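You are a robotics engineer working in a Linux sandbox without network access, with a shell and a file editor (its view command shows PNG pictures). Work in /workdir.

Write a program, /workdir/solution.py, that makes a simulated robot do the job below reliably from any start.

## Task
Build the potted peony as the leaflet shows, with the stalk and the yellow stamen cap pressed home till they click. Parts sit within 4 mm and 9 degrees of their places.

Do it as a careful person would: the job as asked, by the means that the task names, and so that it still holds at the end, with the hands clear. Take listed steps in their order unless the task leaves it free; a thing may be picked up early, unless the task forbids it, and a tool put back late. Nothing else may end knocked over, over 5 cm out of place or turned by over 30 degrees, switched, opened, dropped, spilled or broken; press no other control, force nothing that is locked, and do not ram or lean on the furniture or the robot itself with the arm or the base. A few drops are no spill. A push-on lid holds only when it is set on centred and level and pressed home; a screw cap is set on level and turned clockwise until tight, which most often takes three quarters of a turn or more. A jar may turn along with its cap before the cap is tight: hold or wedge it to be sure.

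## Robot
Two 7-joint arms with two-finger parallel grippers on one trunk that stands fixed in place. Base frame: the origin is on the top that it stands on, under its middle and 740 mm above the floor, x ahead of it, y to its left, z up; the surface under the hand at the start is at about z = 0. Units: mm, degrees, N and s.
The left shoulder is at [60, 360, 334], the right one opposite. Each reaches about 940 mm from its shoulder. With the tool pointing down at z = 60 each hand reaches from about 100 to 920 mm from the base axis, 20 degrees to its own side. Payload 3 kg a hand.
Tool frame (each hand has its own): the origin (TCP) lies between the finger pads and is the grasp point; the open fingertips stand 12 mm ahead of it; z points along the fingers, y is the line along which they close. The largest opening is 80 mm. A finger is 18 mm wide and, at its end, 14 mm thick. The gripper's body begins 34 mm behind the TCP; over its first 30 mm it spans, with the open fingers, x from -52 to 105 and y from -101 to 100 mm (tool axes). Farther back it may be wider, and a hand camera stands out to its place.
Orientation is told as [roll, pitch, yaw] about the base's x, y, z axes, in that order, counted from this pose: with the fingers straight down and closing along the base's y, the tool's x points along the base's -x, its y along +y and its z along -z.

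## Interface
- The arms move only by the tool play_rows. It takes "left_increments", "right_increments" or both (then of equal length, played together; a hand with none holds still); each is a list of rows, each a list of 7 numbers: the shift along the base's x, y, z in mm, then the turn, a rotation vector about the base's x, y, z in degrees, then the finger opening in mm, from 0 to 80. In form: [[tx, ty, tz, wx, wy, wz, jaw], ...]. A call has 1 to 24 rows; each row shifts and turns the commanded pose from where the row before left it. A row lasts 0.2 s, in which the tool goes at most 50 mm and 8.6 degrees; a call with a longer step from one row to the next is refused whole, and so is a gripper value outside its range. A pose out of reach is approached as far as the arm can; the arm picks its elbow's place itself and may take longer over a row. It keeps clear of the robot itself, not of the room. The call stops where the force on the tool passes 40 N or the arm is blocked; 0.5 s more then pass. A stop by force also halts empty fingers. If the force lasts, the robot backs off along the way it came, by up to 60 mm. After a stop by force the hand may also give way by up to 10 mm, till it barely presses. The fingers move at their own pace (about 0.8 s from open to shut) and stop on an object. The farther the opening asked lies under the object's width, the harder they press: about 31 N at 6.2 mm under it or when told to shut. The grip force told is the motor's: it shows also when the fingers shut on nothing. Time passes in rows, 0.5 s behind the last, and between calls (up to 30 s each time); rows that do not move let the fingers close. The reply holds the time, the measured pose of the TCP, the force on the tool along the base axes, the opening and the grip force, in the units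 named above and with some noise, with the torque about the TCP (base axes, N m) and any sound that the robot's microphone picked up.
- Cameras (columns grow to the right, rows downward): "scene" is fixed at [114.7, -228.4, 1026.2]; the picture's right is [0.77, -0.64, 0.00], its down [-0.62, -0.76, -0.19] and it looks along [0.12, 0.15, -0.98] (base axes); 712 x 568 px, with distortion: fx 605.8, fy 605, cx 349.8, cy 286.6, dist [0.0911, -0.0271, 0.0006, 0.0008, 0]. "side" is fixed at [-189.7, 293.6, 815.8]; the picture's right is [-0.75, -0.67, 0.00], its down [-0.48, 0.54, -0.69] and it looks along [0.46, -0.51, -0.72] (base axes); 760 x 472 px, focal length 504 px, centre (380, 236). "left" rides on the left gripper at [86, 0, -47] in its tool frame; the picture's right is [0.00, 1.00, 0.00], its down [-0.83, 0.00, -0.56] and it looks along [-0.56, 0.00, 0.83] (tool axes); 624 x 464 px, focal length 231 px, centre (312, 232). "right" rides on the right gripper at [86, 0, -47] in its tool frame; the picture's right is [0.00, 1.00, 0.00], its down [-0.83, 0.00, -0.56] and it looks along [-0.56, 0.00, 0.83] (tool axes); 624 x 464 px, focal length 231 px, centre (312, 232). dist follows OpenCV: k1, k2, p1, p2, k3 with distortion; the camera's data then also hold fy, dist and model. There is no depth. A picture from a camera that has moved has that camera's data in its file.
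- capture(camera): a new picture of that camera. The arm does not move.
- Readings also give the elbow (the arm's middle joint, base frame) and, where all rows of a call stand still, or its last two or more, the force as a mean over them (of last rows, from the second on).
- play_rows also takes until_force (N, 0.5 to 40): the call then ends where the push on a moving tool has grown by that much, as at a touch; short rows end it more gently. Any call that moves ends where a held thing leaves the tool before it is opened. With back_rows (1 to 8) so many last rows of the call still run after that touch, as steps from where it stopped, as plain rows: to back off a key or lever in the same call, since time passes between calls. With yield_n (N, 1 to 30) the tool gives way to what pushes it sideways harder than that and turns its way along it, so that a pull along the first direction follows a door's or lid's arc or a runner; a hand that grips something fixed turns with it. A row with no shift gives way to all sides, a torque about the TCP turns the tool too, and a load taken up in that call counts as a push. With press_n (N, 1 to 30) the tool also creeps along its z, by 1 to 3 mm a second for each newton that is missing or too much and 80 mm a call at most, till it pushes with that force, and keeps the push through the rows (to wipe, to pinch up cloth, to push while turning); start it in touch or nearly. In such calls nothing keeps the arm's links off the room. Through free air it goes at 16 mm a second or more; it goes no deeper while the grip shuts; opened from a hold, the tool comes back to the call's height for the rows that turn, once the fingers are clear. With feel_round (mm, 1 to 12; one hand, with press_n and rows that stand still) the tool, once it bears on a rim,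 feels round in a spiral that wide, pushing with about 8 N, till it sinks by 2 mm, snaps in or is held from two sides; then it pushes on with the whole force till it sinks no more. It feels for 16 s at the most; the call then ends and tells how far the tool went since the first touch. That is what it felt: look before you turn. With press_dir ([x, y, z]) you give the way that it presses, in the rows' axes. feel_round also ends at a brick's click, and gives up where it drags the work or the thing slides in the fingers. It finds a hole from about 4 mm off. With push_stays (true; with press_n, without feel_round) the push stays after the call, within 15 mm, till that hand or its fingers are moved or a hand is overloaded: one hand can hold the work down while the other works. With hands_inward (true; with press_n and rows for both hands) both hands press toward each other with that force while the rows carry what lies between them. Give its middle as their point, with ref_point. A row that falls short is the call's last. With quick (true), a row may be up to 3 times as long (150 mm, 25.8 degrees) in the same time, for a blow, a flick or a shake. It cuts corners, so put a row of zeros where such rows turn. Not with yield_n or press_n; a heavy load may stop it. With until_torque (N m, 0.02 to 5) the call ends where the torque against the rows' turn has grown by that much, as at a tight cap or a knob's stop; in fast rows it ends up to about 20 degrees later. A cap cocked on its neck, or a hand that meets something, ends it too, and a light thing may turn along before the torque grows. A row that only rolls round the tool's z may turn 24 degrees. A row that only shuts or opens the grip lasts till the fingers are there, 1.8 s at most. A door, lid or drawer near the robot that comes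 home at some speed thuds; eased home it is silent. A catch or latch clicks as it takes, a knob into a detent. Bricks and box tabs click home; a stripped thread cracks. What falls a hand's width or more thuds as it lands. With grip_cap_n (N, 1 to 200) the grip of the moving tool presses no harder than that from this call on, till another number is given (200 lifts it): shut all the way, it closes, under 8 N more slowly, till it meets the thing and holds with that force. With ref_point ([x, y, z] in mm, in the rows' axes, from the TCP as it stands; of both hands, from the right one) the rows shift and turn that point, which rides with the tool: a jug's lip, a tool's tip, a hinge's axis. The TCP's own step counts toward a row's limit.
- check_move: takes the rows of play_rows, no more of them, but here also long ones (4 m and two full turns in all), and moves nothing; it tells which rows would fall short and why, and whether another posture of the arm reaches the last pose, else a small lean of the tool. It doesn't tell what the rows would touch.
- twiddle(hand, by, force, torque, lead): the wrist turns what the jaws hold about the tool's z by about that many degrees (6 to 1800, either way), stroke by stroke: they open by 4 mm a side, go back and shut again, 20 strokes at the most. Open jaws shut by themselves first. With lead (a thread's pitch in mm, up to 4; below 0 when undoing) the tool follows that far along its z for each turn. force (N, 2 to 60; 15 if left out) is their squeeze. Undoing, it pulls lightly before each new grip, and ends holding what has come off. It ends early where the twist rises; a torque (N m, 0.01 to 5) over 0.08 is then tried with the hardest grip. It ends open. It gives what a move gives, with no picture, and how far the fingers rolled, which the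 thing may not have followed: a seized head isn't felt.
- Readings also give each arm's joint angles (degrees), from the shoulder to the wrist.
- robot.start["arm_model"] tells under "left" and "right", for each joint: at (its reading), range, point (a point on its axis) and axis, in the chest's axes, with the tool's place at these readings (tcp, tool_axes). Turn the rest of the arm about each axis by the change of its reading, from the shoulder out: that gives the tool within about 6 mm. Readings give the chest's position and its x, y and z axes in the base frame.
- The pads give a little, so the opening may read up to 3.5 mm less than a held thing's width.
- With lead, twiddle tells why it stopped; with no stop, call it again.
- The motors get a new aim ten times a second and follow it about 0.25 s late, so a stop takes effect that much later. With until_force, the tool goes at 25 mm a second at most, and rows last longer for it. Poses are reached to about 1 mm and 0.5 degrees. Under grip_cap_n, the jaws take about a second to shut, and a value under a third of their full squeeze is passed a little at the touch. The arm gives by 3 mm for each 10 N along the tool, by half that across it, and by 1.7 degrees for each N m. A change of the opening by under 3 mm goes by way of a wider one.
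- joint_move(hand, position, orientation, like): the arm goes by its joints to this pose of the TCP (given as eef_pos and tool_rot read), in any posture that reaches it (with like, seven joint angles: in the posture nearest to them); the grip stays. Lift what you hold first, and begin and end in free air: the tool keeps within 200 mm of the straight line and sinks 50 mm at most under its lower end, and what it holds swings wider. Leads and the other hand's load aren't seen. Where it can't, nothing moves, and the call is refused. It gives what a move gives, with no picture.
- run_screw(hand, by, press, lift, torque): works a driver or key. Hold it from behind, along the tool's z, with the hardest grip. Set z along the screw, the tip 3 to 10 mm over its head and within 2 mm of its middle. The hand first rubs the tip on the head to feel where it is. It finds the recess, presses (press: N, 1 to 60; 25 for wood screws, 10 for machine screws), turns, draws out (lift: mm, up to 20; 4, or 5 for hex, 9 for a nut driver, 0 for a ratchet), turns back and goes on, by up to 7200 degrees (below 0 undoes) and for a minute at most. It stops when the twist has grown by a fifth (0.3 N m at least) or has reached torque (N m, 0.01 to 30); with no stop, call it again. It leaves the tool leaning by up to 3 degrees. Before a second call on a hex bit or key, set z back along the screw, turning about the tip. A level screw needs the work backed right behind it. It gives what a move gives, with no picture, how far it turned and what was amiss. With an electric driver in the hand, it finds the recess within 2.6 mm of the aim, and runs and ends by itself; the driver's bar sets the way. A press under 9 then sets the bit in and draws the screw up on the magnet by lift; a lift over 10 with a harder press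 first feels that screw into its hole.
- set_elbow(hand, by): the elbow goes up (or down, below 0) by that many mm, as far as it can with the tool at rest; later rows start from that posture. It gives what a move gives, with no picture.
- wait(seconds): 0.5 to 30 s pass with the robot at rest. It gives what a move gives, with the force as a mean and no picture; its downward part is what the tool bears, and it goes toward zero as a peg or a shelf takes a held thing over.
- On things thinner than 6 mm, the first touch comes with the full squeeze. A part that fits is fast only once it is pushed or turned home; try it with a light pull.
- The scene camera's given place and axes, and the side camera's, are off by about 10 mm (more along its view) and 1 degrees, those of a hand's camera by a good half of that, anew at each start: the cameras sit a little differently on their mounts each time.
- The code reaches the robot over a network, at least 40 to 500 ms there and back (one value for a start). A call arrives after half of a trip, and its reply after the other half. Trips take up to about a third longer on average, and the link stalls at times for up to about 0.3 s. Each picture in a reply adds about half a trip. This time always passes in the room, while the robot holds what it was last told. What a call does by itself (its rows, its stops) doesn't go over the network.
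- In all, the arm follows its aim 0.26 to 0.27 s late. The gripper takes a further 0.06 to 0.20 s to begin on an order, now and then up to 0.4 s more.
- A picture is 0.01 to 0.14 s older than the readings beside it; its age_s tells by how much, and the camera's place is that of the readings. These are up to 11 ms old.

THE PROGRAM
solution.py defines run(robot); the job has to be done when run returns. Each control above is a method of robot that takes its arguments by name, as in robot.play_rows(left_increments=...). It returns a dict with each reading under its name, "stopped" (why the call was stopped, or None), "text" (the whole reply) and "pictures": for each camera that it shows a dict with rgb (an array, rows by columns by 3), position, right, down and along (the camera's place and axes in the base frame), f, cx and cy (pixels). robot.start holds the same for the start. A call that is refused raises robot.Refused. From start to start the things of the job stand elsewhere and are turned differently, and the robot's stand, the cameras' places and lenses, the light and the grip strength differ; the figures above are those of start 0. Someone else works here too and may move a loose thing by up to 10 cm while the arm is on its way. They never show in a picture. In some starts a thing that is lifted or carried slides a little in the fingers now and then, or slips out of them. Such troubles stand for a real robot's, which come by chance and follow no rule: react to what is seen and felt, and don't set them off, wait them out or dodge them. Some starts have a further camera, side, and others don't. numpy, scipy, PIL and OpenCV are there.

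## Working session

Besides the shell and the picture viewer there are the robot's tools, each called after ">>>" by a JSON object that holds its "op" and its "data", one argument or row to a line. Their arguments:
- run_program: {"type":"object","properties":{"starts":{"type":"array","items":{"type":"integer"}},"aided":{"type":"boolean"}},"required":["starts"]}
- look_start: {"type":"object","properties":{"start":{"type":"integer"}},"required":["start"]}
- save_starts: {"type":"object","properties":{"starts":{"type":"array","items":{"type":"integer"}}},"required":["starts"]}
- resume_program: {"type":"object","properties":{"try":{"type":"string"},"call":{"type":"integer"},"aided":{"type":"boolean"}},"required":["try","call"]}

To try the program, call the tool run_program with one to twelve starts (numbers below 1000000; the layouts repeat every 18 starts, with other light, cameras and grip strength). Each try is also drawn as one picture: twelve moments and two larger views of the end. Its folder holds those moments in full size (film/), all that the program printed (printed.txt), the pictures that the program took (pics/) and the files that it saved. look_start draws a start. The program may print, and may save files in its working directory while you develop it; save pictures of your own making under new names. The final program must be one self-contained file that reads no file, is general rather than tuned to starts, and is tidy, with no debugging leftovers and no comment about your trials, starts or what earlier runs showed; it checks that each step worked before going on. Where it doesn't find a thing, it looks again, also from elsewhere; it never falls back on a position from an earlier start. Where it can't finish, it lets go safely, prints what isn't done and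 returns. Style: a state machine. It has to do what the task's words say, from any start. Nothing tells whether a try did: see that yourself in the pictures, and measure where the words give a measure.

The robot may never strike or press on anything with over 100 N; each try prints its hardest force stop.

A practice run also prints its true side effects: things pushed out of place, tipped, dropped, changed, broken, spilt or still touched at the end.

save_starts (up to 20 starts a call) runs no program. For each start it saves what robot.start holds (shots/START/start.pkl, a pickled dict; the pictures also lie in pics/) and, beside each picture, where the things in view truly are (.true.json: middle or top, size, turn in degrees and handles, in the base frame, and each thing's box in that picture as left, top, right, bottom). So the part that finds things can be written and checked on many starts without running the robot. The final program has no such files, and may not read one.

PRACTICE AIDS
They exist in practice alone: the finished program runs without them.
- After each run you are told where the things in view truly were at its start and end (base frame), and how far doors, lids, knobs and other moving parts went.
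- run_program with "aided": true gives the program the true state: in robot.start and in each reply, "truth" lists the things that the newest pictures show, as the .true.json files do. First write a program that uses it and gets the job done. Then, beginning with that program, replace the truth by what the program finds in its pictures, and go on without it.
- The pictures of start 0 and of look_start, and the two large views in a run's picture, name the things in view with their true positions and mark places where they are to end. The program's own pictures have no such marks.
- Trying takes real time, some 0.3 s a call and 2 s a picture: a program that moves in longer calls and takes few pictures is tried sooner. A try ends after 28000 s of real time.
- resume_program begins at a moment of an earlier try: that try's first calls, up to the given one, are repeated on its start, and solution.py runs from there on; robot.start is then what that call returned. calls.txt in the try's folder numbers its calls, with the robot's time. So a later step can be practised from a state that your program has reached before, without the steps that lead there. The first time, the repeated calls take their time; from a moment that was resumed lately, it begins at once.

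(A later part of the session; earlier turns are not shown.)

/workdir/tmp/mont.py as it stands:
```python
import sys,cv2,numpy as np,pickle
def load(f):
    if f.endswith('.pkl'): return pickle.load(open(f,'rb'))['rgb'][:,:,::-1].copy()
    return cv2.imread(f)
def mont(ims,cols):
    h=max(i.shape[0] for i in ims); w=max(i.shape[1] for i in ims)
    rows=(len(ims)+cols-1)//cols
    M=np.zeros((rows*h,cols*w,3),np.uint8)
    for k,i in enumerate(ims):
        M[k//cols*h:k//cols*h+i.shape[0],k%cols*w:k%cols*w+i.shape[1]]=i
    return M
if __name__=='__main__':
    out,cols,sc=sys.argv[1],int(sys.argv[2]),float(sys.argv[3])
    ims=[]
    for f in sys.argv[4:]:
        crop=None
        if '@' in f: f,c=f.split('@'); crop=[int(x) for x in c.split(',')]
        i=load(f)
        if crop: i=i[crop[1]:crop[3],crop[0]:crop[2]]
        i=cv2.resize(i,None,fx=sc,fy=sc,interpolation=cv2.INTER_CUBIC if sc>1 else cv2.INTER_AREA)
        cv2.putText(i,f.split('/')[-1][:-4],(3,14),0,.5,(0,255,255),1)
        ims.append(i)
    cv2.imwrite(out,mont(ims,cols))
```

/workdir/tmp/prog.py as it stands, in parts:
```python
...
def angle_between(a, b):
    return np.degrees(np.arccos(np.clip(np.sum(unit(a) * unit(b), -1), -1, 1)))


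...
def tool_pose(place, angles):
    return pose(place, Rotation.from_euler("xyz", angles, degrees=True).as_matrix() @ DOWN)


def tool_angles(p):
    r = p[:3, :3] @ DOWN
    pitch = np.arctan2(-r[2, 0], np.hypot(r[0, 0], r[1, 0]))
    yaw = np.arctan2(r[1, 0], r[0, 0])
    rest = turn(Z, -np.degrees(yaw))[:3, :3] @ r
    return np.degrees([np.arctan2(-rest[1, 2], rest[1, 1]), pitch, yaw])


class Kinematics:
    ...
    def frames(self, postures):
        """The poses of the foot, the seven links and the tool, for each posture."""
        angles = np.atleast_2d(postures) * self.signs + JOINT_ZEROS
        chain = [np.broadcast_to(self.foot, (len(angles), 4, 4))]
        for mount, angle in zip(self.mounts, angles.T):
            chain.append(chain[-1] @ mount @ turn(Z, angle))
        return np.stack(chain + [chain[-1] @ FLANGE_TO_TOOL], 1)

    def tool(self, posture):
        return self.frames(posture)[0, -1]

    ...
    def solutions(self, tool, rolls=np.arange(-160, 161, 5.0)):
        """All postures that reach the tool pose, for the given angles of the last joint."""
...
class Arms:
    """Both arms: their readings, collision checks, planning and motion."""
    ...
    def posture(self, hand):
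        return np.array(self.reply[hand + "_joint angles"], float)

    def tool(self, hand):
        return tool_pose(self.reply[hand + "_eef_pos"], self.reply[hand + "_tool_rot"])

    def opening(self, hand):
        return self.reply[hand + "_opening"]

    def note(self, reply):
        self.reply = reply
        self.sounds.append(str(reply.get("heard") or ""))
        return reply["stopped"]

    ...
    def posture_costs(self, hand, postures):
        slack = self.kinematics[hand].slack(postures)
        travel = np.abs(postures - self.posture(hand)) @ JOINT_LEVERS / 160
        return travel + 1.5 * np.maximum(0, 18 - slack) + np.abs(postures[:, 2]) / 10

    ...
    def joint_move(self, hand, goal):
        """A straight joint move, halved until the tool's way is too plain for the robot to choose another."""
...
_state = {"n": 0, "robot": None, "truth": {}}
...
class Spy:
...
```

```bash
cd /workdir; cat src/36_parts.py src/50_survey.py
```

```text
# ---------------------------------------------------------------------------------------------------- the parts

@dataclass
class Grip:
    """How the fingers take a part: the tool's pose in the part's frame before and after they shut."""
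    cost: float
    taken: np.ndarray
    held: np.ndarray
    opening: float
    width: float


@dataclass(eq=False)
class Kind:
    """A sort of part. Its length is that of its hub; its sight, the elevations from which the hub shows."""
    colour: str
    length: float
    radius: float
    shape: Shape
    bulk: list
    grips: list
    sight: tuple = (15, 25, 35)
    rolls: bool = False

    def solids(self, place, slop=0.0):
        return [Solid(place @ s.at, (s.half[0], s.half[1], s.half[2] + slop), s.radius + slop) for s in self.bulk]

    def footprint(self, points):
        """How far points in the part's frame lie outside of it, as seen along its axis."""
        if not self.shape.folds:
            return np.hypot(points[..., 0], points[..., 1]) - self.radius
        margin = self.shape.whole.points[len(self.shape.core.points):, :2].reshape(self.shape.folds, -1, 2)
        blades = [cv2.convexHull(np.r_[blade, [[0, 0]]].astype(np.float32)) for blade in margin]
        return np.reshape([-max(cv2.pointPolygonTest(blade, point, True) for blade in blades)
                           for point in points[..., :2].reshape(-1, 2).tolist()], points.shape[:-1])

    def spheres(self):
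        """Spheres that cover the part."""
        if self.radius < 10:
            return balls(4 * Z, (self.length - 4) * Z, int(self.length / 14) + 1, self.radius + 4)
        height = max(s.at[2, 3] + s.half[2] for s in self.bulk)
        size = min(height / 2 + 1, 18)
        levels = np.linspace(height - size + 3, size, int(height / size / 1.5) or 1)
        return np.concatenate([np.c_[np.r_[circle(self.radius + 5 - size, z, 12), [z * Z]], np.full(13, size)] for z in levels])


def side_grips(place, roll, spins, opening, width, leans=(0, 15, -15, 28, -28)):
    """The fingers shut on two sides; the tool may lean about the line along which they shut."""
    tools = [(abs(lean) / 1.5, turn(Z, float(spin)) @ pose(place, DOWN) @ turn(Z, float(roll + flip)) @ turn(Y, float(lean)))
             for spin in spins for flip in (0, 180) for lean in leans]
    return [Grip(cost, tool, tool, opening, width) for cost, tool in tools]


def rim_grips(place, lean, settled):
    """One finger in the bowl and one outside; the ring swings round till its petals lie flat between them."""
    return [Grip(0, *[turn(Z, float(spin)) @ pose(place) @ turn(Y, float(angle)) @ pose(rotation=DOWN) @ turn(Z, roll)
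                      for angle in (lean, settled)], 28, 11)
            for spin in range(0, 360, 15) for roll in (90.0, -90.0)]


def lying_grips(kind, place):
    """Slanting grips near the top end of a part that lies on its side, with a corner of the fingertips lowest."""
    upward = turn(Z, azimuth_of(place[2, :3]))
    ends = [pose()] + [pose(kind.length * Z) @ turn(X, 180.0)] * (kind is SLEEVE)
    grips = []
    for slant, flip, inset, end in itertools.product((40, 47, 55, 65, 70), (0.0, 180.0), (2, 5, 8), ends):
        corner = pose((1 - kind.radius, 0, kind.length - inset)) @ turn(Y, float(slant)) @ pose(rotation=DOWN)
        tool = corner @ pose((-9, 0, -FINGERTIP)) @ turn(Z, flip)
        grips.append(Grip(abs(slant - 47) / 3 + 2 * abs(inset - 4), upward @ end @ tool, tool, 2 * kind.radius + 14,
                          2 * kind.radius))
    return grips


def hub(radius, top, wall_from):
    return rim(radius, top - 0.4, 1) + rim(BORE, top - 0.3, 1, False) + wall(radius, wall_from, top)


def spray(margin, grip_at, width):
    reach, half_width = margin[-1][0], max(point[1] for point in margin)
    blades = [Solid(turn(Z, 120.0 * k) @ pose((0.6 * reach, 0, 13)), (0.4 * reach - half_width, 0, 8), half_width + 1)
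              for k in range(3)]
    return Kind("green", 16, reach, Shape(hub(7.2, 16, 5), hub(7.2, 16, 5) + leaves(margin, 3), 3),
                blades + [cylinder(pose(), 9, 0, 16)], side_grips((grip_at, 0, 20), 0, (0, 120, 240), width + 20, width),
                (20, 30, 40))


def petal_ring(colour, inner, outer, grips, sight):
    """A bowl of two layers of petals, each given by the radius and the height of its rim."""
    core = hub(7.4, 16, 7)
    bulk = [cylinder(pose(), 0.65 * outer[0], 0, 12), cylinder(pose(), outer[0] + 1.5, 12, inner[1] + 1)]
    return Kind(colour, 16, outer[0], Shape(core, core + rim(*inner, 1, slack=0.8) + rim(*outer, 1, slack=0.8)),
                bulk, grips, sight)


def plain(outline):
    return Shape(outline, outline)


def stalk_tip(top, bare):
    """The stalk's upper end at this height, with so much of it bare."""
    core = rim(3.9, top - 1.8, 1) + rim(2.5, top, 1, False) + wall(3.85, top - min(bare, 25), top - 1)
    return Shape(core, core + wall(3.85, top - bare, top - 25)) if bare > 35 else plain(core)


BORE = 4.65
ALL_ROUND = range(0, 180, 15)
SOCKET_MOUTH, SOCKET_FLOOR, COLLAR_TOP = 65, 36, 56.5
SOCKET = rim(6, SOCKET_MOUTH, 1, False) + rim(9.2, 64.4, 1)
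FOOT = rim(3.9, 1.5, -1) + wall(3.85, 1, 30)
STALK_FOOT = Shape(FOOT, FOOT + wall(3.85, 30, 50) + rim(7.2, 55, 1, slack=0.5) + wall(3.85, 62, 150))

POT = Kind("green", 0, 44, Shape(SOCKET, SOCKET + rim(44.25, 70, 1, False, 0.3) + rim(48, 69, 1, slack=0.3)),
           [cylinder(pose(), 50, 0, 71)], [])
STALK = Kind("green", 210, 4, stalk_tip(210, 150), [cylinder(pose(), 4, 0, 210)], side_grips((0, 0, 200), 0, ALL_ROUND, 30, 7.5, (0, 15, -15)), (20, 30, 40), True)
SLEEVE = Kind("green", 25, 7, plain(tube(7, BORE, 0.2, 24.7)), [cylinder(pose(), 7, 0, 25)],
              side_grips((0, 0, 20.5), 0, ALL_ROUND, 32, 13.5), rolls=True)
CAP_BODY = rim(7.8, 17, 1) + wall(7.8, 0, 17) + rim(7.7, 0.2, -1)
CAP = Kind("yellow", 20, 8, Shape(CAP_BODY, CAP_BODY + rim(7.8, 9, 0, slack=0.5) + rim(4.5, 20, 1, slack=0.6)),
           [cylinder(pose(), 8, 0, 20)], side_grips((0, 0, 23), 0, ALL_ROUND, 32, 15, (0, 15, -15)), rolls=True)
LARGE_SPRAY = spray([(7, 1.8, 5.7), (19.9, 9.8, 11.3), (32.8, 15.9, 16.1), (45.7, 16.9, 19.1), (58.6, 11.7, 19.7),
                     (71.5, 0, 18.1)], 42, 34)
SMALL_SPRAY = spray([(7, 1.6, 4.8), (16, 7.4, 10.7), (25, 11.7, 15.4), (34, 12.3, 18.4), (43, 8.6, 19.1), (52, 0, 17.6)],
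                    31, 25)
SEPAL = [(8, 1.6, 7), (11.7, 4.3, 9.7), (15.5, 5.7, 11.7), (19.2, 5.5, 12.9), (22.9, 3.9, 13), (26.6, 0, 11.9)]
CALYX = Kind("green", 14, 26.6, Shape(hub(8.3, 14.3, 2), hub(8.3, 14.3, 2) + leaves(SEPAL, 5), 5),
             [cylinder(pose(), 27, 0, 15)], side_grips((3, 0, 15), 90, range(0, 360, 72), 66, 46), (20, 30, 40))
LARGE_RING = petal_ring("pale", (47.5, 31.5), (52.5, 26.3), rim_grips((45, 0, 30), 31, 48), (27, 33, 39))
MEDIUM_RING = petal_ring("pink", (37.75, 31), (42.75, 25.2), rim_grips((36, 0, 30.5), 26, 43), (32, 38, 44))
SMALL_RING = petal_ring("pink", (25, 25.8), (27.75, 21.5), side_grips((0, 0, 24), 0, ALL_ROUND, 72, 53.5), (36, 42, 48))

# In the leaflet's order.
PARTS = {"pot": POT, "stalk": STALK, "large leaf spray": LARGE_SPRAY, "lower sleeve": SLEEVE,
         "small leaf spray": SMALL_SPRAY, "upper sleeve": SLEEVE, "calyx": CALYX, "large petal ring": LARGE_RING,
         "medium petal ring": MEDIUM_RING, "small petal ring": SMALL_RING, "stamen cap": CAP}
TIP_HEIGHT = SOCKET_FLOOR + STALK.length


def seat_height(name):
    """How high over the pot's bottom the part's foot belongs."""
    if name == "stalk":
        return SOCKET_FLOOR
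    below = list(PARTS)[2:list(PARTS).index(name)]
    return SOCKET_FLOOR + COLLAR_TOP + sum(PARTS[other].length for other in below)


# ---------------------------------------------------------------------------------------------------- the overview

def table_grid(step, height):
    xs, ys = np.arange(-40, 760, step), np.arange(-620, 620, step)
    return np.stack(np.broadcast_arrays(xs[:, None], ys[None, :], float(height)), -1)


def middle_of(layers):
    """The median over the pictures that show a place; NaN where none does."""
    ordered, count = np.sort(layers, 0), np.isfinite(layers).sum(0)
    return np.take_along_axis(ordered, np.maximum(count - 1, 0)[None] // 2, 0)[0]


def chroma_at(picture, points):
    """The picture's chroma at the points; NaN where it does not show them."""
    return np.where(picture.shows(points)[..., None], sample(picture.chroma(), picture.project(points)), np.nan)


def find_mat(pictures):
    """The pose of the blue-grey mat's middle on the wooden table."""
    step = 2.5
    grid = table_grid(step, MAT_TOP)
    blueness = np.clip(middle_of(np.array([chroma_at(p, grid) @ [-1, 1] for p in pictures])), -0.55, 0.1)
    blueness = np.nan_to_num(blueness - np.nanmean(blueness)).astype(np.float32)
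    offsets = np.stack(np.broadcast_arrays(np.arange(-76, 77)[:, None], np.arange(-128, 129)[None, :], 0), -1) * step
    best = 0, None
    for yaw in np.arange(-6, 6.1, 1.0):
        beyond = (np.abs(apply(turn(Z, -yaw), offsets))[..., :2] - MAT_HALF).max(-1)
        kernel = (-np.clip(beyond / step, -1, 1) * (np.abs(beyond) < 15)).astype(np.float32)
        score = cv2.filter2D(blueness, -1, 2 * kernel / np.abs(kernel).sum(), borderType=cv2.BORDER_CONSTANT)
        if score.max() > best[0]:
            best = score.max(), pose(grid[np.unravel_index(score.argmax(), score.shape)] * [1, 1, 0]) @ turn(Z, yaw)
    dbg("mat", best[0], best[1], azimuth_of(best[1][:3, 0]))  #DBG
    if best[0] < 0.08:
        raise Setback("the mat is not to be seen")
    return best[1]


def overviews(eye, target, roll):
    """Views of the target from about this eye, with about this roll."""
    return [Option(abs(twist) / 3 + rise / 4 + lift / 4, [viewing_pose(eye + rise * Z, target, roll + twist, lift)])
            for twist in (0, -20, 20, -45, 45, -80, 80) for rise in (0, 50) for lift in (0, 20)]


def first_views(hand):
    return overviews(np.array([400, 230 * SIDE[hand], 440]), np.array([310, 80 * SIDE[hand], 0]), 0)


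# Eye and target for the left hand in the mat's frame, and the camera's roll; the right hand's are mirrored.
TABLE_VIEWS = [((-110, 210, 400), (-120, 230, 0), 0), ((-120, 50, 400), (-150, 50, 0), -25),
               ((70, 250, 400), (80, 250, 0), 25), ((60, 60, 400), (60, 60, 0), -20)]
LEAFLET_VIEWS = [((40, 90, 330), (230, 20, 130), 0), ((130, 0, 380), (210, 0, 100), -75),
                 ((60, 200, 340), (220, 40, 120), 80), ((150, 110, 390), (200, 30, 90), 150)]


def survey_views(hand, mat, views):
    mirror = np.array([1, SIDE[hand], 1])
    return [overviews(apply(mat, eye * mirror), apply(mat, target * mirror), roll * SIDE[hand])
            for eye, target, roll in views]


# Chroma less that of the mat, which takes out the cast of the camera and the light.
COLOURS = {"ground": [(0, 0), (0.23, -0.27), (0.1, -0.07), (-0.8, 0)], "green": [(-0.25, -0.57)], "pale": [(0.28, 0)],
           "pink": [(0.6, 0.14), (1.05, 0.22)], "yellow": [(0.27, -1.0)]}
MAP_STEP = 2.0


def mat_chroma(pictures, mat):
    points = apply(mat, np.stack(np.meshgrid(*[np.arange(-h, h, 8) for h in MAT_HALF], [MAT_TOP]), -1).reshape(-1, 3))
    return np.nanmedian([chroma_at(picture, points) for picture in pictures], (0, 1))


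def colour_maps(pictures, casts, height, screens):
    """The table from above, in a plane at this height: how much of each colour each place has in most pictures."""
    grid, shares = table_grid(MAP_STEP, height), {colour: [] for colour in COLOURS}
    for picture in pictures:
        chroma = (chroma_at(picture, grid) - casts[picture.hand]).astype(np.float32)
        rays = grid[::3, ::3] - picture.eye
        hidden = free_ranges(picture.eye, unit(rays), screens) < np.linalg.norm(rays, axis=-1)
        hidden |= angle_between(rays, -Z) > 58
        chroma[cv2.resize(hidden.astype(np.uint8), chroma.shape[1::-1]) > 0] = np.nan
        nearness = {colour: sum(((chroma[..., 0] - red) ** 2 + (chroma[..., 1] - blue) ** 2 + 0.002) ** -2
                                for red, blue in samples) for colour, samples in COLOURS.items()}
        for colour in COLOURS:
            shares[colour].append(nearness[colour] / sum(nearness.values()))
    return {colour: np.nan_to_num(middle_of(np.array(layers))) for colour, layers in shares.items()}


def spot(kind, maps, taken):
    """Where, outside of the solids, the part's footprint stands out best: its pose on the table, or None."""
    grid, share = table_grid(MAP_STEP, 20), maps[kind.colour].copy()
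    marked = share > 0.02
    share[marked] *= clearances(taken, grid[marked][:, None], 0.0) > 1
    span = np.arange(-int(kind.radius / MAP_STEP) - 12, int(kind.radius / MAP_STEP) + 13) * MAP_STEP
    offsets = np.stack(np.broadcast_arrays(span[:, None], span, 0.0), -1)
    best, margin = (0.45 if kind.radius > 40 else 0.28, None), 8 if kind.rolls else 4
    for spin in np.arange(0, 360 / kind.shape.folds, 8.0) if kind.shape.folds else [0.0]:
        beyond = kind.footprint(apply(turn(Z, -spin), offsets))
        inside, around = beyond < -1, (beyond > margin) & (beyond < margin + 8)
        score = cv2.filter2D(share, -1, inside / inside.sum() - around / around.sum(), borderType=cv2.BORDER_CONSTANT)
        if score.max() > best[0]:
            place = grid[np.unravel_index(score.argmax(), score.shape)]
            best = score.max(), pose((*place[:2], MAT_TOP / 2)) @ turn(Z, spin)
    dbg("  spot", kind.colour, kind.radius, best[0], best[1] if best[1] is None else best[1][:2, 3])  #DBG
    return best[1]


def resting_poses(kind, place):
    """Guesses at how a part seen there may rest: upright, leaning, or on its side."""
    if kind is STALK:
        return [place]
    upright = turned_about(pose((*place[:2, 3], MAT_TOP / 2)), kind.shape.core.points[0, 2],
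                           leanings(12 if kind is POT else 48, 12))
    lying = [pose((*place[:2, 3], 12)) @ turn(Z, azimuth) @ turn(Y, 90.0) @ pose(-kind.length / 2 * Z)
             for azimuth in np.arange(0, 360, 15.0)]
    return list(upright) + lying * kind.rolls


# ---------------------------------------------------------------------------------------------------- close views

EYE_TO_TOOL = [(abs(lift - 20) / 5, turn(Z, float(roll)) @ turn(X, -float(lift)) @ inverse(LENS))
               for roll in range(0, 360, 30) for lift in (12, 28)]


def eyes_round(centre, elevations, ranges=(125, 165)):
    """Places for the camera all round the centre, each with a cost."""
    middle = elevations[len(elevations) // 2]
    return [((distance - ranges[0]) / 4 + abs(elevation - middle) / 3, centre + distance * heading(azimuth, elevation))
            for azimuth in range(0, 360, 20) for elevation in elevations for distance in ranges]


def apart_from(picture, centre, eyes):
    """The eyes from which the centre is seen across the way that the picture shows it, the squarest cheapest."""
    angles = angle_between(np.array([eye for _, eye in eyes]) - centre, picture.eye - centre)
    return [(cost + max(0, 55 - angle, angle - 120) / 1.5, eye) for (cost, eye), angle in zip(eyes, angles) if angle > 30]


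def line_is_free(eye, point, solids, from_point=12):
    reach = np.linalg.norm(eye - point)
    return clearances(solids, point + np.arange(from_point, reach, 4)[:, None] * unit(eye - point), 0.0) > 1.5


def views_from(eyes, target):
    options = []
    for cost, eye in eyes:
        camera = with_axis(pose(eye, DOWN), target - eye)
        options += [Option(cost + extra, [camera @ to_tool]) for extra, to_tool in EYE_TO_TOOL]
    return options
```

```bash
cd /workdir; cat src/dev_tail.py tmp/lib.py tmp/fake2.py; ls runs | tail -12; cat runs/012_start1/printed.txt | tail -60
```

```text
# ---- development only
import pickle, time, os
np.set_printoptions(suppress=True, precision=2, linewidth=200)
_state = {"n": 0, "robot": None, "truth": {}}


def _fmt(a):
    if isinstance(a, (float, np.floating)): return "%.2f" % a
    if isinstance(a, np.ndarray) and a.shape == (4, 4): return "%s z%s" % (np.round(a[:3, 3], 1), np.array2string(a[:3, 2], precision=3))
    return str(a)


def dbg(*a):
    r = _state["robot"]
    print("[%s c%s]" % (r.time if r else "", r.calls if r else ""), *[_fmt(x) for x in a], flush=True)


def dbg_picture(p):
    _state["n"] += 1
    p.number = _state["n"]
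    r = _state["robot"]
    if r is None or not r.save: return
    d = {k: v for k, v in p.__dict__.items() if k != "rgb"}
    d["png"] = cv2.imencode(".png", p.rgb)[1]
    d["truth"] = r.truth
    pickle.dump(d, open("p%03d.pkl" % p.number, "wb"))


def dbg_dump(tag, **k):
    r = _state["robot"]
    if r is None or not r.save: return
    _state["d"] = _state.get("d", 0) + 1
    k["tag"] = tag
    if "pictures" in k:
        k["cameras"] = [p.camera for p in k["pictures"]]
        k["pictures"] = [p.number for p in k["pictures"]]
    k["truth"] = list(_state["truth"].values())
    pickle.dump(k, open("d%03d.pkl" % _state["d"], "wb"))


def dbg_joints(hand, goal, got):
    if np.abs(goal - got).max() > 5: dbg("joints off", hand, goal, got - goal)


class Spy:
    def __init__(s, robot, save=True):
        s.r, s.start, s.Refused, s.time, s.calls, s.truth, s.save = robot, robot.start, robot.Refused, 0, 0, robot.start.get("truth"), save
        s.keep(s.truth)

    def keep(s, truth):
        seen = {}
        for t in truth or []:
            seen.setdefault(t["name"], []).append(t)
        for n, ts in seen.items():
            for t in ts:
                key = (n, tuple(t["centre"])) if n in ("stem sleeve", "folded teal t-shirt") else n
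                _state["truth"][key] = t

    def __getattr__(s, name):
        def call(**k):
            s.calls += 1
            o = getattr(s.r, name)(**k)
            s.time = o.get("time", s.time)
            if name == "capture": s.truth = o.get("truth"); s.keep(s.truth)
            if o.get("heard"): dbg("heard", o["heard"])
            if o.get("stopped") and "as much as was asked" not in o["stopped"]: dbg("STOPPED", name, o["stopped"][:110], o.get("hardest press of base, trunk or arm so far"))
            return o
        return call


_run = run


def run(robot):
    _state["robot"] = Spy(robot)
    t = time.process_time()
    try:
        _run(_state["robot"])
    finally:
        dbg("cpu", time.process_time() - t, "pictures", _state["n"])


def dbg_fit(shape, pictures, poses, best, total, count):
    _state["fit"] = (total / np.maximum(count, 1), count)
    if _state["robot"] is not None:
        t, c = agreement(shape.whole, pictures, np.array(poses))
        dbg("  fit", [p.number for p in pictures], total / np.maximum(count, 1), count, (t - .3 * c).round(), best)


TRUE_NAMES = {"pot": "weighted pot", "stalk": "flower stalk", "lower sleeve": "stem sleeve", "upper sleeve": "stem sleeve"}


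def dbg_state(b, state):
    dbg(state.__name__, b.todo[:1], b.hand, "cpu %.0f" % time.process_time())


def dbg_aim(b, pictures, part, found, plant):
    dbg_dump("aim", pictures=pictures, name=b.name, guess=part, found=found, plant=plant, plant_guess=b.plant, tool=b.arms.tool(b.hand))
    dbg("  eyes", [(round(azimuth_of(p.eye - part[:3, 3])), round(np.linalg.norm(p.eye - part[:3, 3]))) for p in pictures])
    if found is not None:
        h = inverse(found) @ b.arms.tool(b.hand); g = b.grip.held
        dbg("  in hand", inverse(b.arms.tool(b.hand))[:3, :3] @ (found[:3, 3] - part[:3, 3]), "tilt", angle_between(found[:3, 2], part[:3, 2]),
            "tcp r,h", np.hypot(*h[:2, 3]), h[2, 3], "lean", angle_between(h[:3, 2], -Z), "was", angle_between(g[:3, 2], -Z))
    if plant is not None:
        dbg("  plant", apply(plant, 246 * Z) - apply(b.plant, 246 * Z), apply(plant, 246 * Z))
import sys,glob,pickle,time,subprocess
sys.path[:0]=['/workdir/tmp']
from mont import mont
exec(''.join(open(f).read() for f in sorted(glob.glob('/workdir/src/[0-9]*.py')))+'\nif "run" not in globals(): run=None\n'+open('/workdir/src/dev_tail.py').read())
def pic(run,n,camera=None):
    d=pickle.load(open(f'{run}/p{n:03d}.pkl','rb')); p=Picture.__new__(Picture); p.__dict__.update(d); p.rgb=cv2.imdecode(d['png'],1)
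    if camera is not None: p.camera=camera
    return p
def dumps(pattern,tag):
    for run in sorted(glob.glob('/workdir/runs/'+pattern)):
        for f in sorted(glob.glob(run+'/d[0-9]*.pkl')):
            d=pickle.load(open(f,'rb'))
            if d['tag']==tag:
                d['pictures']=[pic(run,n,c) for n,c in zip(d['pictures'],d['cameras'])]; d['run']=run.split('/')[-1]; d['file']=f.split('/')[-1][:-4]; yield d
def label(im,t):
    im=np.ascontiguousarray(im); cv2.putText(im,t,(3,13),0,.42,(0,255,255),1); return im
def zoom(p,X,half=22,size=240,gamma=.7):
    uv=p.project(np.array(X,float)); r=half*p.focal/apply(inverse(p.camera),X)[2]
    M=np.array([[2*r/size,0,uv[0]-r],[0,2*r/size,uv[1]-r]])
    im=cv2.warpAffine(p.rgb[:,:,::-1],M,(size,size),flags=cv2.INTER_CUBIC|cv2.WARP_INVERSE_MAP)
    return (255*(im/255.)**gamma).astype(np.uint8),(lambda q:(q-uv+r)*size/(2*r))
def save(ims,cols,name='a'): cv2.imwrite(f'/workdir/tmp/{name}.png',mont(ims,cols))
def overlay(p,outline,P,half=22,size=240,X=None,text=''):
    X=apply(P,outline.points[0]*Z) if X is None else X
    im,m=zoom(p,X,half,size); im=np.ascontiguousarray(im)
    _,px,_,sh=outline.seen(p,P[None])
    for q in m(px[0][sh[0]]): cv2.circle(im,(int(q[0]*4),int(q[1]*4)),3,(255,0,255) if outline.__dict__.get('c') is None else (0,255,255),-1,shift=2)
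    return label(im,text)
def tpose(t,h):
    c=np.array(t['centre'],float)
    if 'spray' in t['name']: c-=heading(t['yaw'])*(17 if 'large' in t['name'] else 12)
    c[2]=t['foot_top_z'][0]
    return pose(c)@turn(Z,float(t['yaw']))
"""planning test: kinematic robot, vision replaced by the truth"""
import sys,pickle,time,numpy as np,glob,json
sys.path.insert(0,'/workdir/tmp')
from fake import make
P={}; exec(open('/workdir/tmp/prog.py').read(),P); globals().update({k:v for k,v in P.items() if not k.startswith('__')})
def truth(s):
    tr=[]
    for g in sorted(glob.glob(f'/workdir/shots/{s}/pics/*.true.json')):
        t=json.load(open(g))
        for x in (t if isinstance(t,list) else t['things']):
            if not any(y['name']==x['name'] and y['centre']==x['centre'] for y in tr): tr.append(x)
    return tr
def go(s,verbose):
    f=make(P,s); tr=truth(s); st=[t for t in tr if t['name']=='peony board'][0]['centre']; mat=pose((st[0],st[1],0))
    T={}
    for n,k in PARTS.items():
        c=[t for t in tr if t['name']==TRUE_NAMES.get(n,n)]
        if not c: print('missing',n); t=dict(centre=[st[0],st[1]-200 if 'upper' in n else st[1]+150,0],yaw=0,tilt=0,foot_top_z=[8,0],name=n)
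        else: t=c[-1 if 'upper' in n else 0]
        if 'upper' in n and len(c)<2: print('one sleeve')
        p=np.array(t['centre'],float)
        if 'spray' in n: p-=heading(t['yaw'])*(17 if 'large' in n else 12)
        if t['tilt']<5: T[n]=pose((*p[:2],t['foot_top_z'][0]))@turn(Z,float(t['yaw']))
        else:
            q=apply(inverse(mat),p)[:2]; e=np.abs(q)-MAT_HALF; ax=e.argmax(); out=np.eye(3)[ax]*np.sign(q[ax])
            R=turn(np.cross(Z,out),float(t['tilt']))@turn(Z,float(t['yaw'])); h={'pot':33}.get(n,k.length/2 if k.rolls else 7 if n=='calyx' else 10 if 'spray' in n else 14)
            if t['tilt']>80: p[2]=k.radius
            T[n]=pose(p)@R@pose(-h*Z)
    P['find_mat']=lambda p:mat; P['calibrate']=lambda p:dict.fromkeys(HANDS,np.eye(4)); P['mat_chroma']=lambda p,m:0
    P['_state']['robot']=spy=Spy(f,save=False); b=Builder(spy); log=[]
    if not verbose: P['dbg']=lambda *a:log.append(a)
    def stock(pictures,names):
        for n in names: b.remember(n,T[n],7)
    b.take_stock=stock
    def fit(self,pictures,guesses,reach,firm=15):
        if sys._getframe(1).f_code.co_name=='find': return T[b.name]
        vis=[self.core.seen(p,guesses[0][None])[3].mean().round(2).item() for p in pictures]
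        if min(vis)<.3: print('   low vis',b.name,sys._getframe(1).f_code.co_name,vis)
        return guesses[0]
    Shape.fit=fit; Shape.still_at=lambda *a:True
    b.holds_part=lambda:b.grip is not None; b.arms.heard_click=lambda:True
    op=b.arms.opening; b.arms.opening=lambda h:b.grip.width if b.grip and h==b.hand and b.arms.jaws[h]==0 else op(h)
    t=time.process_time(); print('== start',s,'pot',T['pot'][:2,3]); b.run(); print('   calls',spy.calls,'cpu %.0f'%(time.process_time()-t),'noroute',sum(a[0]=='no route' for a in log),'depths',[round(a[1]) for a in log if a[0]=='  threaded'],'lean',[round(a[4]) for a in log if a[0]=='  shut'],flush=True)
for s in sys.argv[2:]: go(int(s),sys.argv[1]=='v')
008_start17
009_start17
010_start17
011_start0
011_start1
011_start12
012_start1
012_start12
012_start17
012_start2
012_start4
012_start7
[297.9 c191] carry ['lower sleeve'] left cpu 78
[297.9 c192] refused it found no way there; nothing moved
[297.9 c193] refused it found no way there; nothing moved
[297.9 c194] refused it found no way there; nothing moved
[297.9 c195] refused it found no way there; nothing moved
[297.9 c196] refused it found no way there; nothing moved
lower sleeve: no free way for the arm
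[297.9 c196] recover ['lower sleeve'] left cpu 80
[297.9 c196] carry ['lower sleeve'] left cpu 80
[297.9 c197] refused it found no way there; nothing moved
[297.9 c198] refused it found no way there; nothing moved
[297.9 c199] refused it found no way there; nothing moved
[306.1 c201] refused it found no way there; nothing moved
[306.1 c202] refused it found no way there; nothing moved
lower sleeve: no free way for the arm
[306.1 c202] recover ['lower sleeve'] left cpu 81
[306.1 c202] carry ['lower sleeve'] left cpu 81
[306.1 c203] refused it found no way there; nothing moved
[306.1 c204] refused it found no way there; nothing moved
[306.1 c205] refused it found no way there; nothing moved
[306.1 c206] refused it found no way there; nothing moved
[306.1 c207] refused it found no way there; nothing moved
lower sleeve: no free way for the arm
[306.1 c207] recover ['lower sleeve'] left cpu 82
[306.1 c207] carry ['lower sleeve'] left cpu 82
[306.1 c208] refused it found no way there; nothing moved
[306.1 c209] refused it found no way there; nothing moved
[306.1 c210] refused it found no way there; nothing moved
[306.1 c211] refused it found no way there; nothing moved
[306.1 c212] refused it found no way there; nothing moved
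lower sleeve: no free way for the arm
[306.1 c212] recover ['lower sleeve'] left cpu 83
[306.1 c212] carry ['lower sleeve'] left cpu 83
[306.1 c213] refused it found no way there; nothing moved
[306.1 c214] refused it found no way there; nothing moved
[306.1 c215] refused it found no way there; nothing moved
[306.1 c216] refused it found no way there; nothing moved
[306.1 c217] refused it found no way there; nothing moved
lower sleeve: no free way for the arm
[306.1 c217] recover ['lower sleeve'] left cpu 84
[306.1 c217] carry ['lower sleeve'] left cpu 84
[306.1 c218] refused it found no way there; nothing moved
[306.1 c219] refused it found no way there; nothing moved
[306.1 c220] refused it found no way there; nothing moved
[306.1 c221] refused it found no way there; nothing moved
[306.1 c222] refused it found no way there; nothing moved
lower sleeve: no free way for the arm
[306.1 c222] recover ['lower sleeve'] left cpu 85
[306.1 c222] carry ['lower sleeve'] left cpu 85
[306.1 c223] refused it found no way there; nothing moved
[306.1 c224] refused it found no way there; nothing moved
[306.1 c225] refused it found no way there; nothing moved
[306.1 c226] refused it found no way there; nothing moved
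[306.1 c227] refused it found no way there; nothing moved
lower sleeve: no free way for the arm
[306.1 c227] recover ['lower sleeve'] left cpu 85
[306.1 c227] finish ['lower sleeve'] left cpu 85
[313.6 c228] joints off left [  31.01   11.91    5.62  157.01  145.33  -23.82 -200.  ] [-5.81  0.09  6.28  0.39 -2.63 -0.58  3.  ]
Not done: lower sleeve, small leaf spray, upper sleeve, calyx, large petal ring, medium petal ring, small petal ring, stamen cap
[326.2 c233] cpu 84.28 pictures 37
```

```bash
cd /workdir; ls runs/012_start1/ | grep -v pkl; grep -n "" runs/012_start1/calls.txt | sed -n 176,203p | cut -c1-420; grep -n "c1[5-9][0-9]" runs/012_start1/printed.txt | head -40 | cut -c1-250
```

```text
calls.txt
film
film.png
pics
printed.txt
solution.py
176:176 291.8 s play_rows
177:177 292.7 s play_rows
178:178 294.5 s play_rows
179:179 295.7 s play_rows
180:180 296.5 s play_rows
181:181 297.9 s play_rows
182:182 306.1 s joint_move
183:183 313.6 s joint_move
184:184 317.2 s play_rows
185:185 318.4 s play_rows
186:186 319.8 s play_rows
187:187 322.6 s joint_move
188:188 326.2 s joint_move
59:[246.7 c151] check ['large leaf spray'] left cpu 66
60:[258.0 c159]   fit [33, 34] [0.67 0.7 ] [72. 72.] [177.] [254.1  35.8  99.9] z[0.003 0.004 1.   ]
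61:[258.0 c159]   seat [-0.25 -0.15 -0.27] 0.34 18.80
62:[258.0 c159] next_part ['large leaf spray'] left cpu 69
63:[258.0 c159] find ['lower sleeve'] left cpu 69
64:[270.0 c163] joints off left [   8.14    9.12   22.72  154.14  145.44  -23.14 -115.  ] [-4.24  0.28  5.18  0.66 -3.04 -0.36  3.9 ]
65:[276.8 c169]   fit [35, 36] [0.96 0.98] [104. 104.] [139. 107.  47. 102.] [271.9 313.1   7.9] z[-0.005  0.001  1.   ]
66:[276.8 c169] pick ['lower sleeve'] left cpu 72
67:[288.9 c172] joints off left [  31.5    14.48    8.14  155.97  143.42  -23.38 -195.  ] [-4.8  -0.08  5.46  0.73 -3.12 -0.42  3.7 ]
68:[289.6 c174]   still at [0.76] [104] [0. 0. 0.]
69:[296.5 c180]   shut 13.20 13.50 [0.18 0.29 0.68] 14.94
70:[297.9 c181] carry ['lower sleeve'] left cpu 76
71:[297.9 c182] refused it found no way there; nothing moved
72:[297.9 c183] refused it found no way there; nothing moved
73:[297.9 c184] refused it found no way there; nothing moved
74:[297.9 c185] refused it found no way there; nothing moved
75:[297.9 c186] refused it found no way there; nothing moved
77:[297.9 c186] recover ['lower sleeve'] left cpu 77
78:[297.9 c186] carry ['lower sleeve'] left cpu 77
79:[297.9 c187] refused it found no way there; nothing moved
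80:[297.9 c188] refused it found no way there; nothing moved
81:[297.9 c189] refused it found no way there; nothing moved
82:[297.9 c190] refused it found no way there; nothing moved
83:[297.9 c191] refused it found no way there; nothing moved
85:[297.9 c191] recover ['lower sleeve'] left cpu 78
86:[297.9 c191] carry ['lower sleeve'] left cpu 78
87:[297.9 c192] refused it found no way there; nothing moved
88:[297.9 c193] refused it found no way there; nothing moved
89:[297.9 c194] refused it found no way there; nothing moved
90:[297.9 c195] refused it found no way there; nothing moved
91:[297.9 c196] refused it found no way there; nothing moved
93:[297.9 c196] recover ['lower sleeve'] left cpu 80
94:[297.9 c196] carry ['lower sleeve'] left cpu 80
95:[297.9 c197] refused it found no way there; nothing moved
96:[297.9 c198] refused it found no way there; nothing moved
97:[297.9 c199] refused it found no way there; nothing moved
```

```bash
cd /workdir; cat runs/012_start7/printed.txt | cut -c1-220 | head -90
```

```text
[0 c0] get_bearings ['pot'] left cpu 1
[6.5 c6] mat 0.25 [360.   -2.5   0. ] z[0. 0. 1.] 0.00
[16.1 c11] joints off left [ 67.53  -3.8  -18.46 125.33  15.    93.02  20.  ] [-5.63  0.2   5.36 -0.13  0.4   0.28 -0.4 ]
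[57.8 c40] joints off right [ 11.13  -3.07  -6.58 123.5   15.68  88.65  25.  ] [-9.53  0.17  9.38 -0.2   0.32  0.25 -0.1 ]
[80.1 c57] calibration 7626 0.48 [-3.22 -3.62 -5.87  1.04 -0.34 -0.12  3.07 -3.64 -1.68 -1.35  0.05 -0.23]
[80.1 c57] mat 0.40 [365.   0.   0.] z[0. 0. 1.] 0.00
[80.1 c57]   spot green 44 0.71 [204. -68.]
[80.1 c57]   spot green 71.50 0.92 [430. 196.]
[80.1 c57]   spot pale 52.50 0.83 [ 436. -142.]
[80.1 c57]   spot green 52 0.80 [258. 288.]
[80.1 c57]   spot pink 42.75 0.89 [ 272. -280.]
[80.1 c57]   spot pink 27.75 0.87 [152. 176.]
[80.1 c57]   spot green 26.60 0.93 [434.   0.]
[80.1 c57]   spot yellow 8 0.97 [ 306. -146.]
[80.1 c57]   spot green 7 0.87 [288. 100.]
[80.1 c57]   spot green 7 0.86 [192. 110.]
[80.1 c57] find ['pot'] left cpu 28
[110.4 c63]   fit [19, 20] [1.15 0.97] [72. 72.] [290. 290. 290. 290.] [221.  -66.9   7.8] z[-0.238 -0.002  0.971]
[110.4 c63] next_part ['pot'] right cpu 30
[110.4 c63] find ['stalk'] right cpu 30
[121.6 c70]   fit [21, 22] [0.88 0.97] [66. 66.] [171.] [ 478.4 -250.2    7.4] z[ 0.018 -0.005  1.   ]
[121.6 c70] pick ['stalk'] right cpu 31
[127.2 c74]   still at [0.8] [126] [ 1. -1.  0.]
[134.8 c80]   shut 7.20 7.50 [-1.44  0.88  0.75] 1.07
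[136.3 c81] carry ['stalk'] right cpu 32
[140.8 c83] aim ['stalk'] right cpu 33
[149.3 c89]   fit [24, 25] [1.13 1.07] [72. 72.] [301.] [221.  -67.4   8.1] z[-0.236  0.002  0.972]
[149.3 c89]   fit [24, 25] [1.  1.1] [37. 52.] [96. 96. 96. 96.] [191.5 -66.4 131.2] z[-0.239 -0.002  0.971]
[149.3 c89]   eyes [(19, 128), (-63, 131)]
[149.3 c89]   in hand [-0.11  0.3  -0.  ] tilt 0.19 tcp r,h 0.96 200.00 lean 0.19 was 0.00
[149.3 c89]   plant [0.4  0.55 0.36] [162.79 -66.92 247.08]
[149.3 c89] thread ['stalk'] right cpu 36
[158.5 c94]   threaded 29 27.55 [-0.9, -0.4, 1.0] 7.20
[159.7 c95] heard snap
[159.7 c95] shift_pot ['stalk'] right cpu 36
[167.1 c98] heard pop
[167.1 c98]   pot carried [-0.5, -0.6, -0.4] 7.20
[168.4 c99]   pot carried [-0.3, -0.2, -0.2] 7.20
[170.1 c100]   pot carried [-0.9, 0.8, 0.6] 7.20
[172.4 c101] release ['stalk'] right cpu 37
[176.2 c104] check ['stalk'] right cpu 37
[185.9 c107] joints off left [  34.75  -28.47   28.63  148.15 -141.99  -15.16 -155.  ] [ 1.45  0.37 -0.03 -0.65 -4.61  0.36  5.3 ]
[196.2 c114]   fit [26, 27] [0.32 0.06] [66. 66.] [-46.] [221.4 -42.6  41.9] z[-0.226 -0.073  0.971]
stalk: it is not seen in its place
[196.2 c114] recover ['stalk'] right cpu 38
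[196.2 c114] check ['stalk'] right cpu 38
[202.7 c120]   fit [28, 29] [0.12 0.03] [66. 66.] [-56.] [163.6 -30.1  39.7] z[ 0.072 -0.175  0.982]
stalk: it is not seen in its place
[202.7 c120] recover ['stalk'] right cpu 39
[202.7 c120] check ['stalk'] right cpu 39
[209.9 c126]   fit [30, 31] [0.07 0.22] [66. 66.] [-48.] [207.8 -39.4  37.8] z[-0.151 -0.159  0.976]
stalk: it is not seen in its place
[209.9 c126] recover ['stalk'] right cpu 40
[209.9 c126] survey ['stalk'] right cpu 40
[244.4 c152]   spot green 71.50 0.91 [432. 196.]
[244.4 c152]   spot pale 52.50 0.83 [ 436. -142.]
[244.4 c152]   spot green 52 0.85 [258. 290.]
[244.4 c152]   spot pink 42.75 0.89 [ 272. -278.]
[244.4 c152]   spot pink 27.75 0.87 [152. 176.]
[244.4 c152]   spot green 26.60 0.92 [434.   0.]
[244.4 c152]   spot yellow 8 0.97 [ 306. -146.]
[244.4 c152]   spot green 7 0.88 [288. 100.]
[244.4 c152]   spot green 7 0.84 [192. 110.]
[244.4 c152] find ['stalk'] right cpu 48
[257.2 c158]   fit [40, 41] [0.31 0.09] [66. 66.] [-25.] [ 502.7 -234.7   13.3] z[-0.108 -0.045  0.993]
stalk: it is not where it was seen
[257.2 c158] recover ['stalk'] right cpu 49
[257.2 c158] find ['stalk'] right cpu 49
[264.7 c162] joints off right [ 11.31   2.76   5.11 121.81 -10.49  74.04  55.  ] [ 7.79  0.14 -7.81 -0.11  0.49  0.16 -0.5 ]
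[265.6 c164]   fit [42, 43] [0.48 0.22] [66. 66.] [27.] [ 510.3 -186.1    7.9] z[-0.098 -0.24   0.966]
stalk: it is not where it was seen
[265.6 c164] recover ['stalk'] right cpu 50
[265.6 c164] find ['stalk'] right cpu 50
[275.7 c170]   fit [44, 45] [0.44 0.21] [66. 66.] [13.] [ 542.8 -214.6    7.7] z[-0.247 -0.12   0.961]
stalk: it is not where it was seen
[275.7 c170] recover ['stalk'] right cpu 51
[275.7 c170] find ['stalk'] right cpu 51
[284.6 c176]   fit [46, 47] [0.28 0.01] [66. 66.] [-36.] [ 462.  -282.6    3.4] z[0.085 0.189 0.978]
stalk: it is not where it was seen
[284.6 c176] recover ['stalk'] right cpu 52
[284.6 c176] find ['stalk'] right cpu 52
[292.4 c182]   fit [48, 49] [0.4  0.04] [66. 66.] [-10.] [ 518.5 -204.5   16.5] z[-0.123 -0.149  0.981]
stalk: it is not where it was seen
[292.4 c182] recover ['stalk'] right cpu 54
[292.4 c182] find ['stalk'] right cpu 54
[300.8 c188]   fit [50, 51] [0.18 0.  ] [66. 66.] [-65.] [ 465.5 -291.5   20. ] z[0.075 0.209 0.975]
stalk: it is not where it was seen
[300.8 c188] recover ['stalk'] right cpu 55
[300.8 c188] finish ['stalk'] right cpu 55
Not done: stalk, large leaf spray, lower sleeve, small leaf spray, upper sleeve, calyx, large petal ring, medium petal ring, small petal ring, stamen cap
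```

View /workdir/runs/012_start7/film.png

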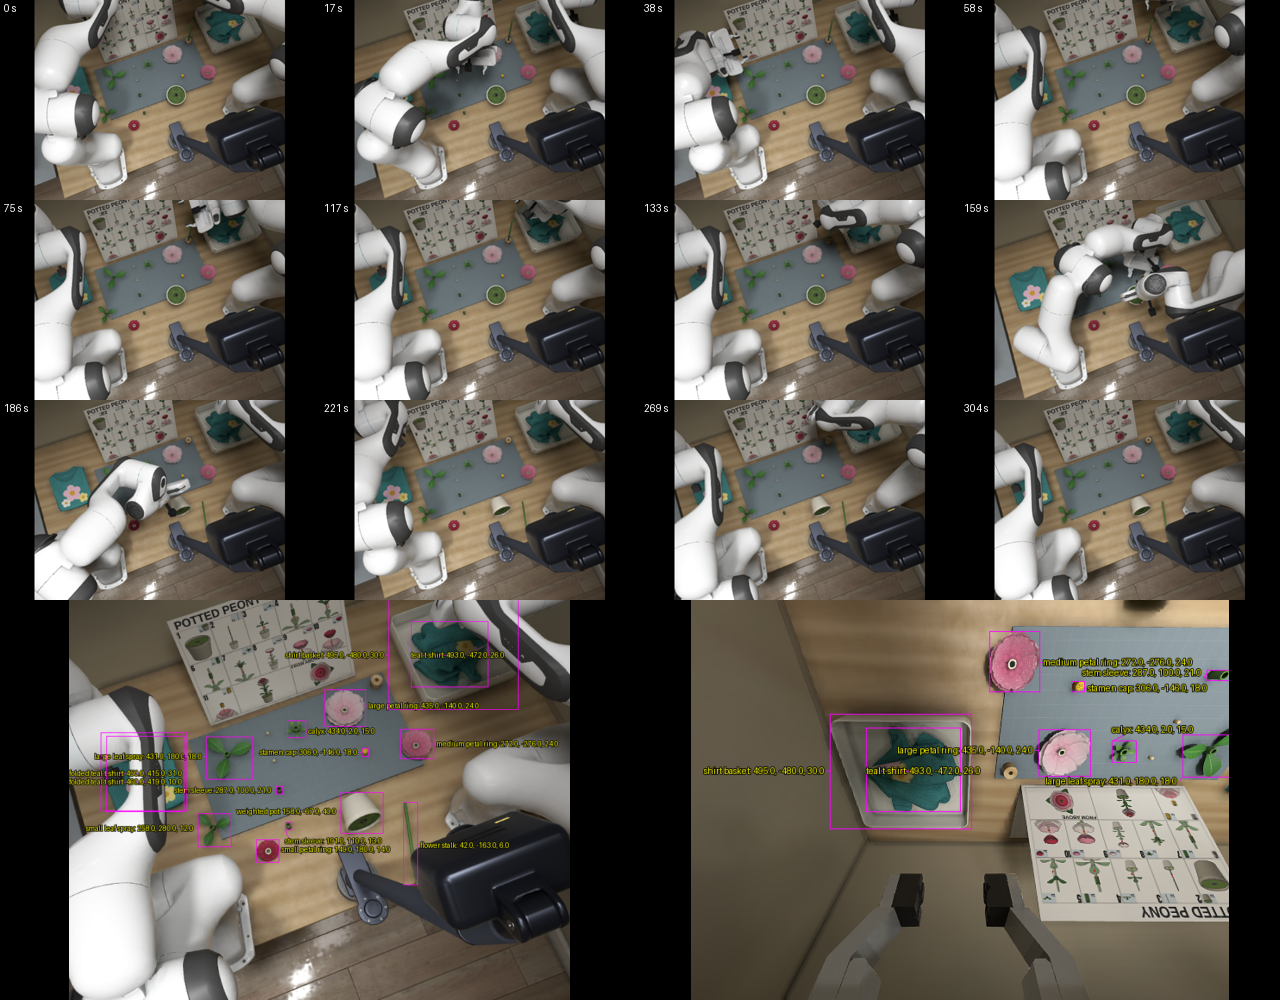

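```bash
cd /workdir; cat build.py; cp solution.py tmp/solution_012.py; python3 build.py lib; python3 - <<'E'
src=open('/workdir/tmp/prog.py').read()
src+='''

def run(robot):
    _state["robot"] = robot = Spy(robot, save=False)
    arms = Arms(robot); hand = "left"
    arms.jaws[hand] = 0.0
    k = arms.kinematics[hand]
    print(arms.posture(hand), k.low, k.high, arms.tool(hand)[:3, 3], arms.opening(hand))
    print(arms.posture("right"), arms.tool("right")[:3, 3])
    q0 = arms.posture(hand)
    def go(q, tag):
        t = k.tool(q)
        try:
            r = robot.joint_move(hand=hand, position=t[:3, 3].tolist(), orientation=tool_angles(t).tolist(), like=q.tolist())
            arms.note(r)
            print(tag, "ok", r["time"], (arms.posture(hand) - q).round(1), t[:3, 3].round(), angle_between(t[:3, 2], -Z).round())
            return True
        except robot.Refused as e:
            print(tag, "REFUSED", e, t[:3, 3].round(), angle_between(t[:3, 2], -Z).round())
            return False
    for yaw in (0, 60, -60, 120):
        goal = tool_pose((254, 36, 330), (0, 0, yaw))
        qs = k.solutions(goal)
        q1 = qs[np.argmin(arms.posture_costs(hand, qs))]
        print("goal", q1)
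        way = k.frames(np.linspace(q0, q1, 9))[:, -1]
        print(way[:, :3, 3].round(), angle_between(way[:, :3, 2], -Z).round())
        for share in (1, 0.5, 0.25, 0.12, 0.05):
            if go(q0 + share * (q1 - q0), "yaw %d share %.2f" % (yaw, share)):
                go(q0, "back")
                break
'''
open('/workdir/solution.py','w').write(src)
E
```

```text
import sys,glob,re
mode=sys.argv[1]
extra=sys.argv[2:]
files=sorted(glob.glob('/workdir/src/[0-9]*.py'))
s=''.join(open(f).read() for f in files)
if mode=='final':
    s=''.join(l for l in s.splitlines(True) if not l.rstrip().endswith('#DBG'))
    open('/workdir/solution.py','w').write(s.rstrip('\n')+'\n')
else:
    s+=''.join(open(f).read() for f in extra)+open('/workdir/src/dev_tail.py').read()
    open('/workdir/solution.py' if mode=='dev' else '/workdir/tmp/prog.py','w').write(s)
compile(s,'solution','exec')
```

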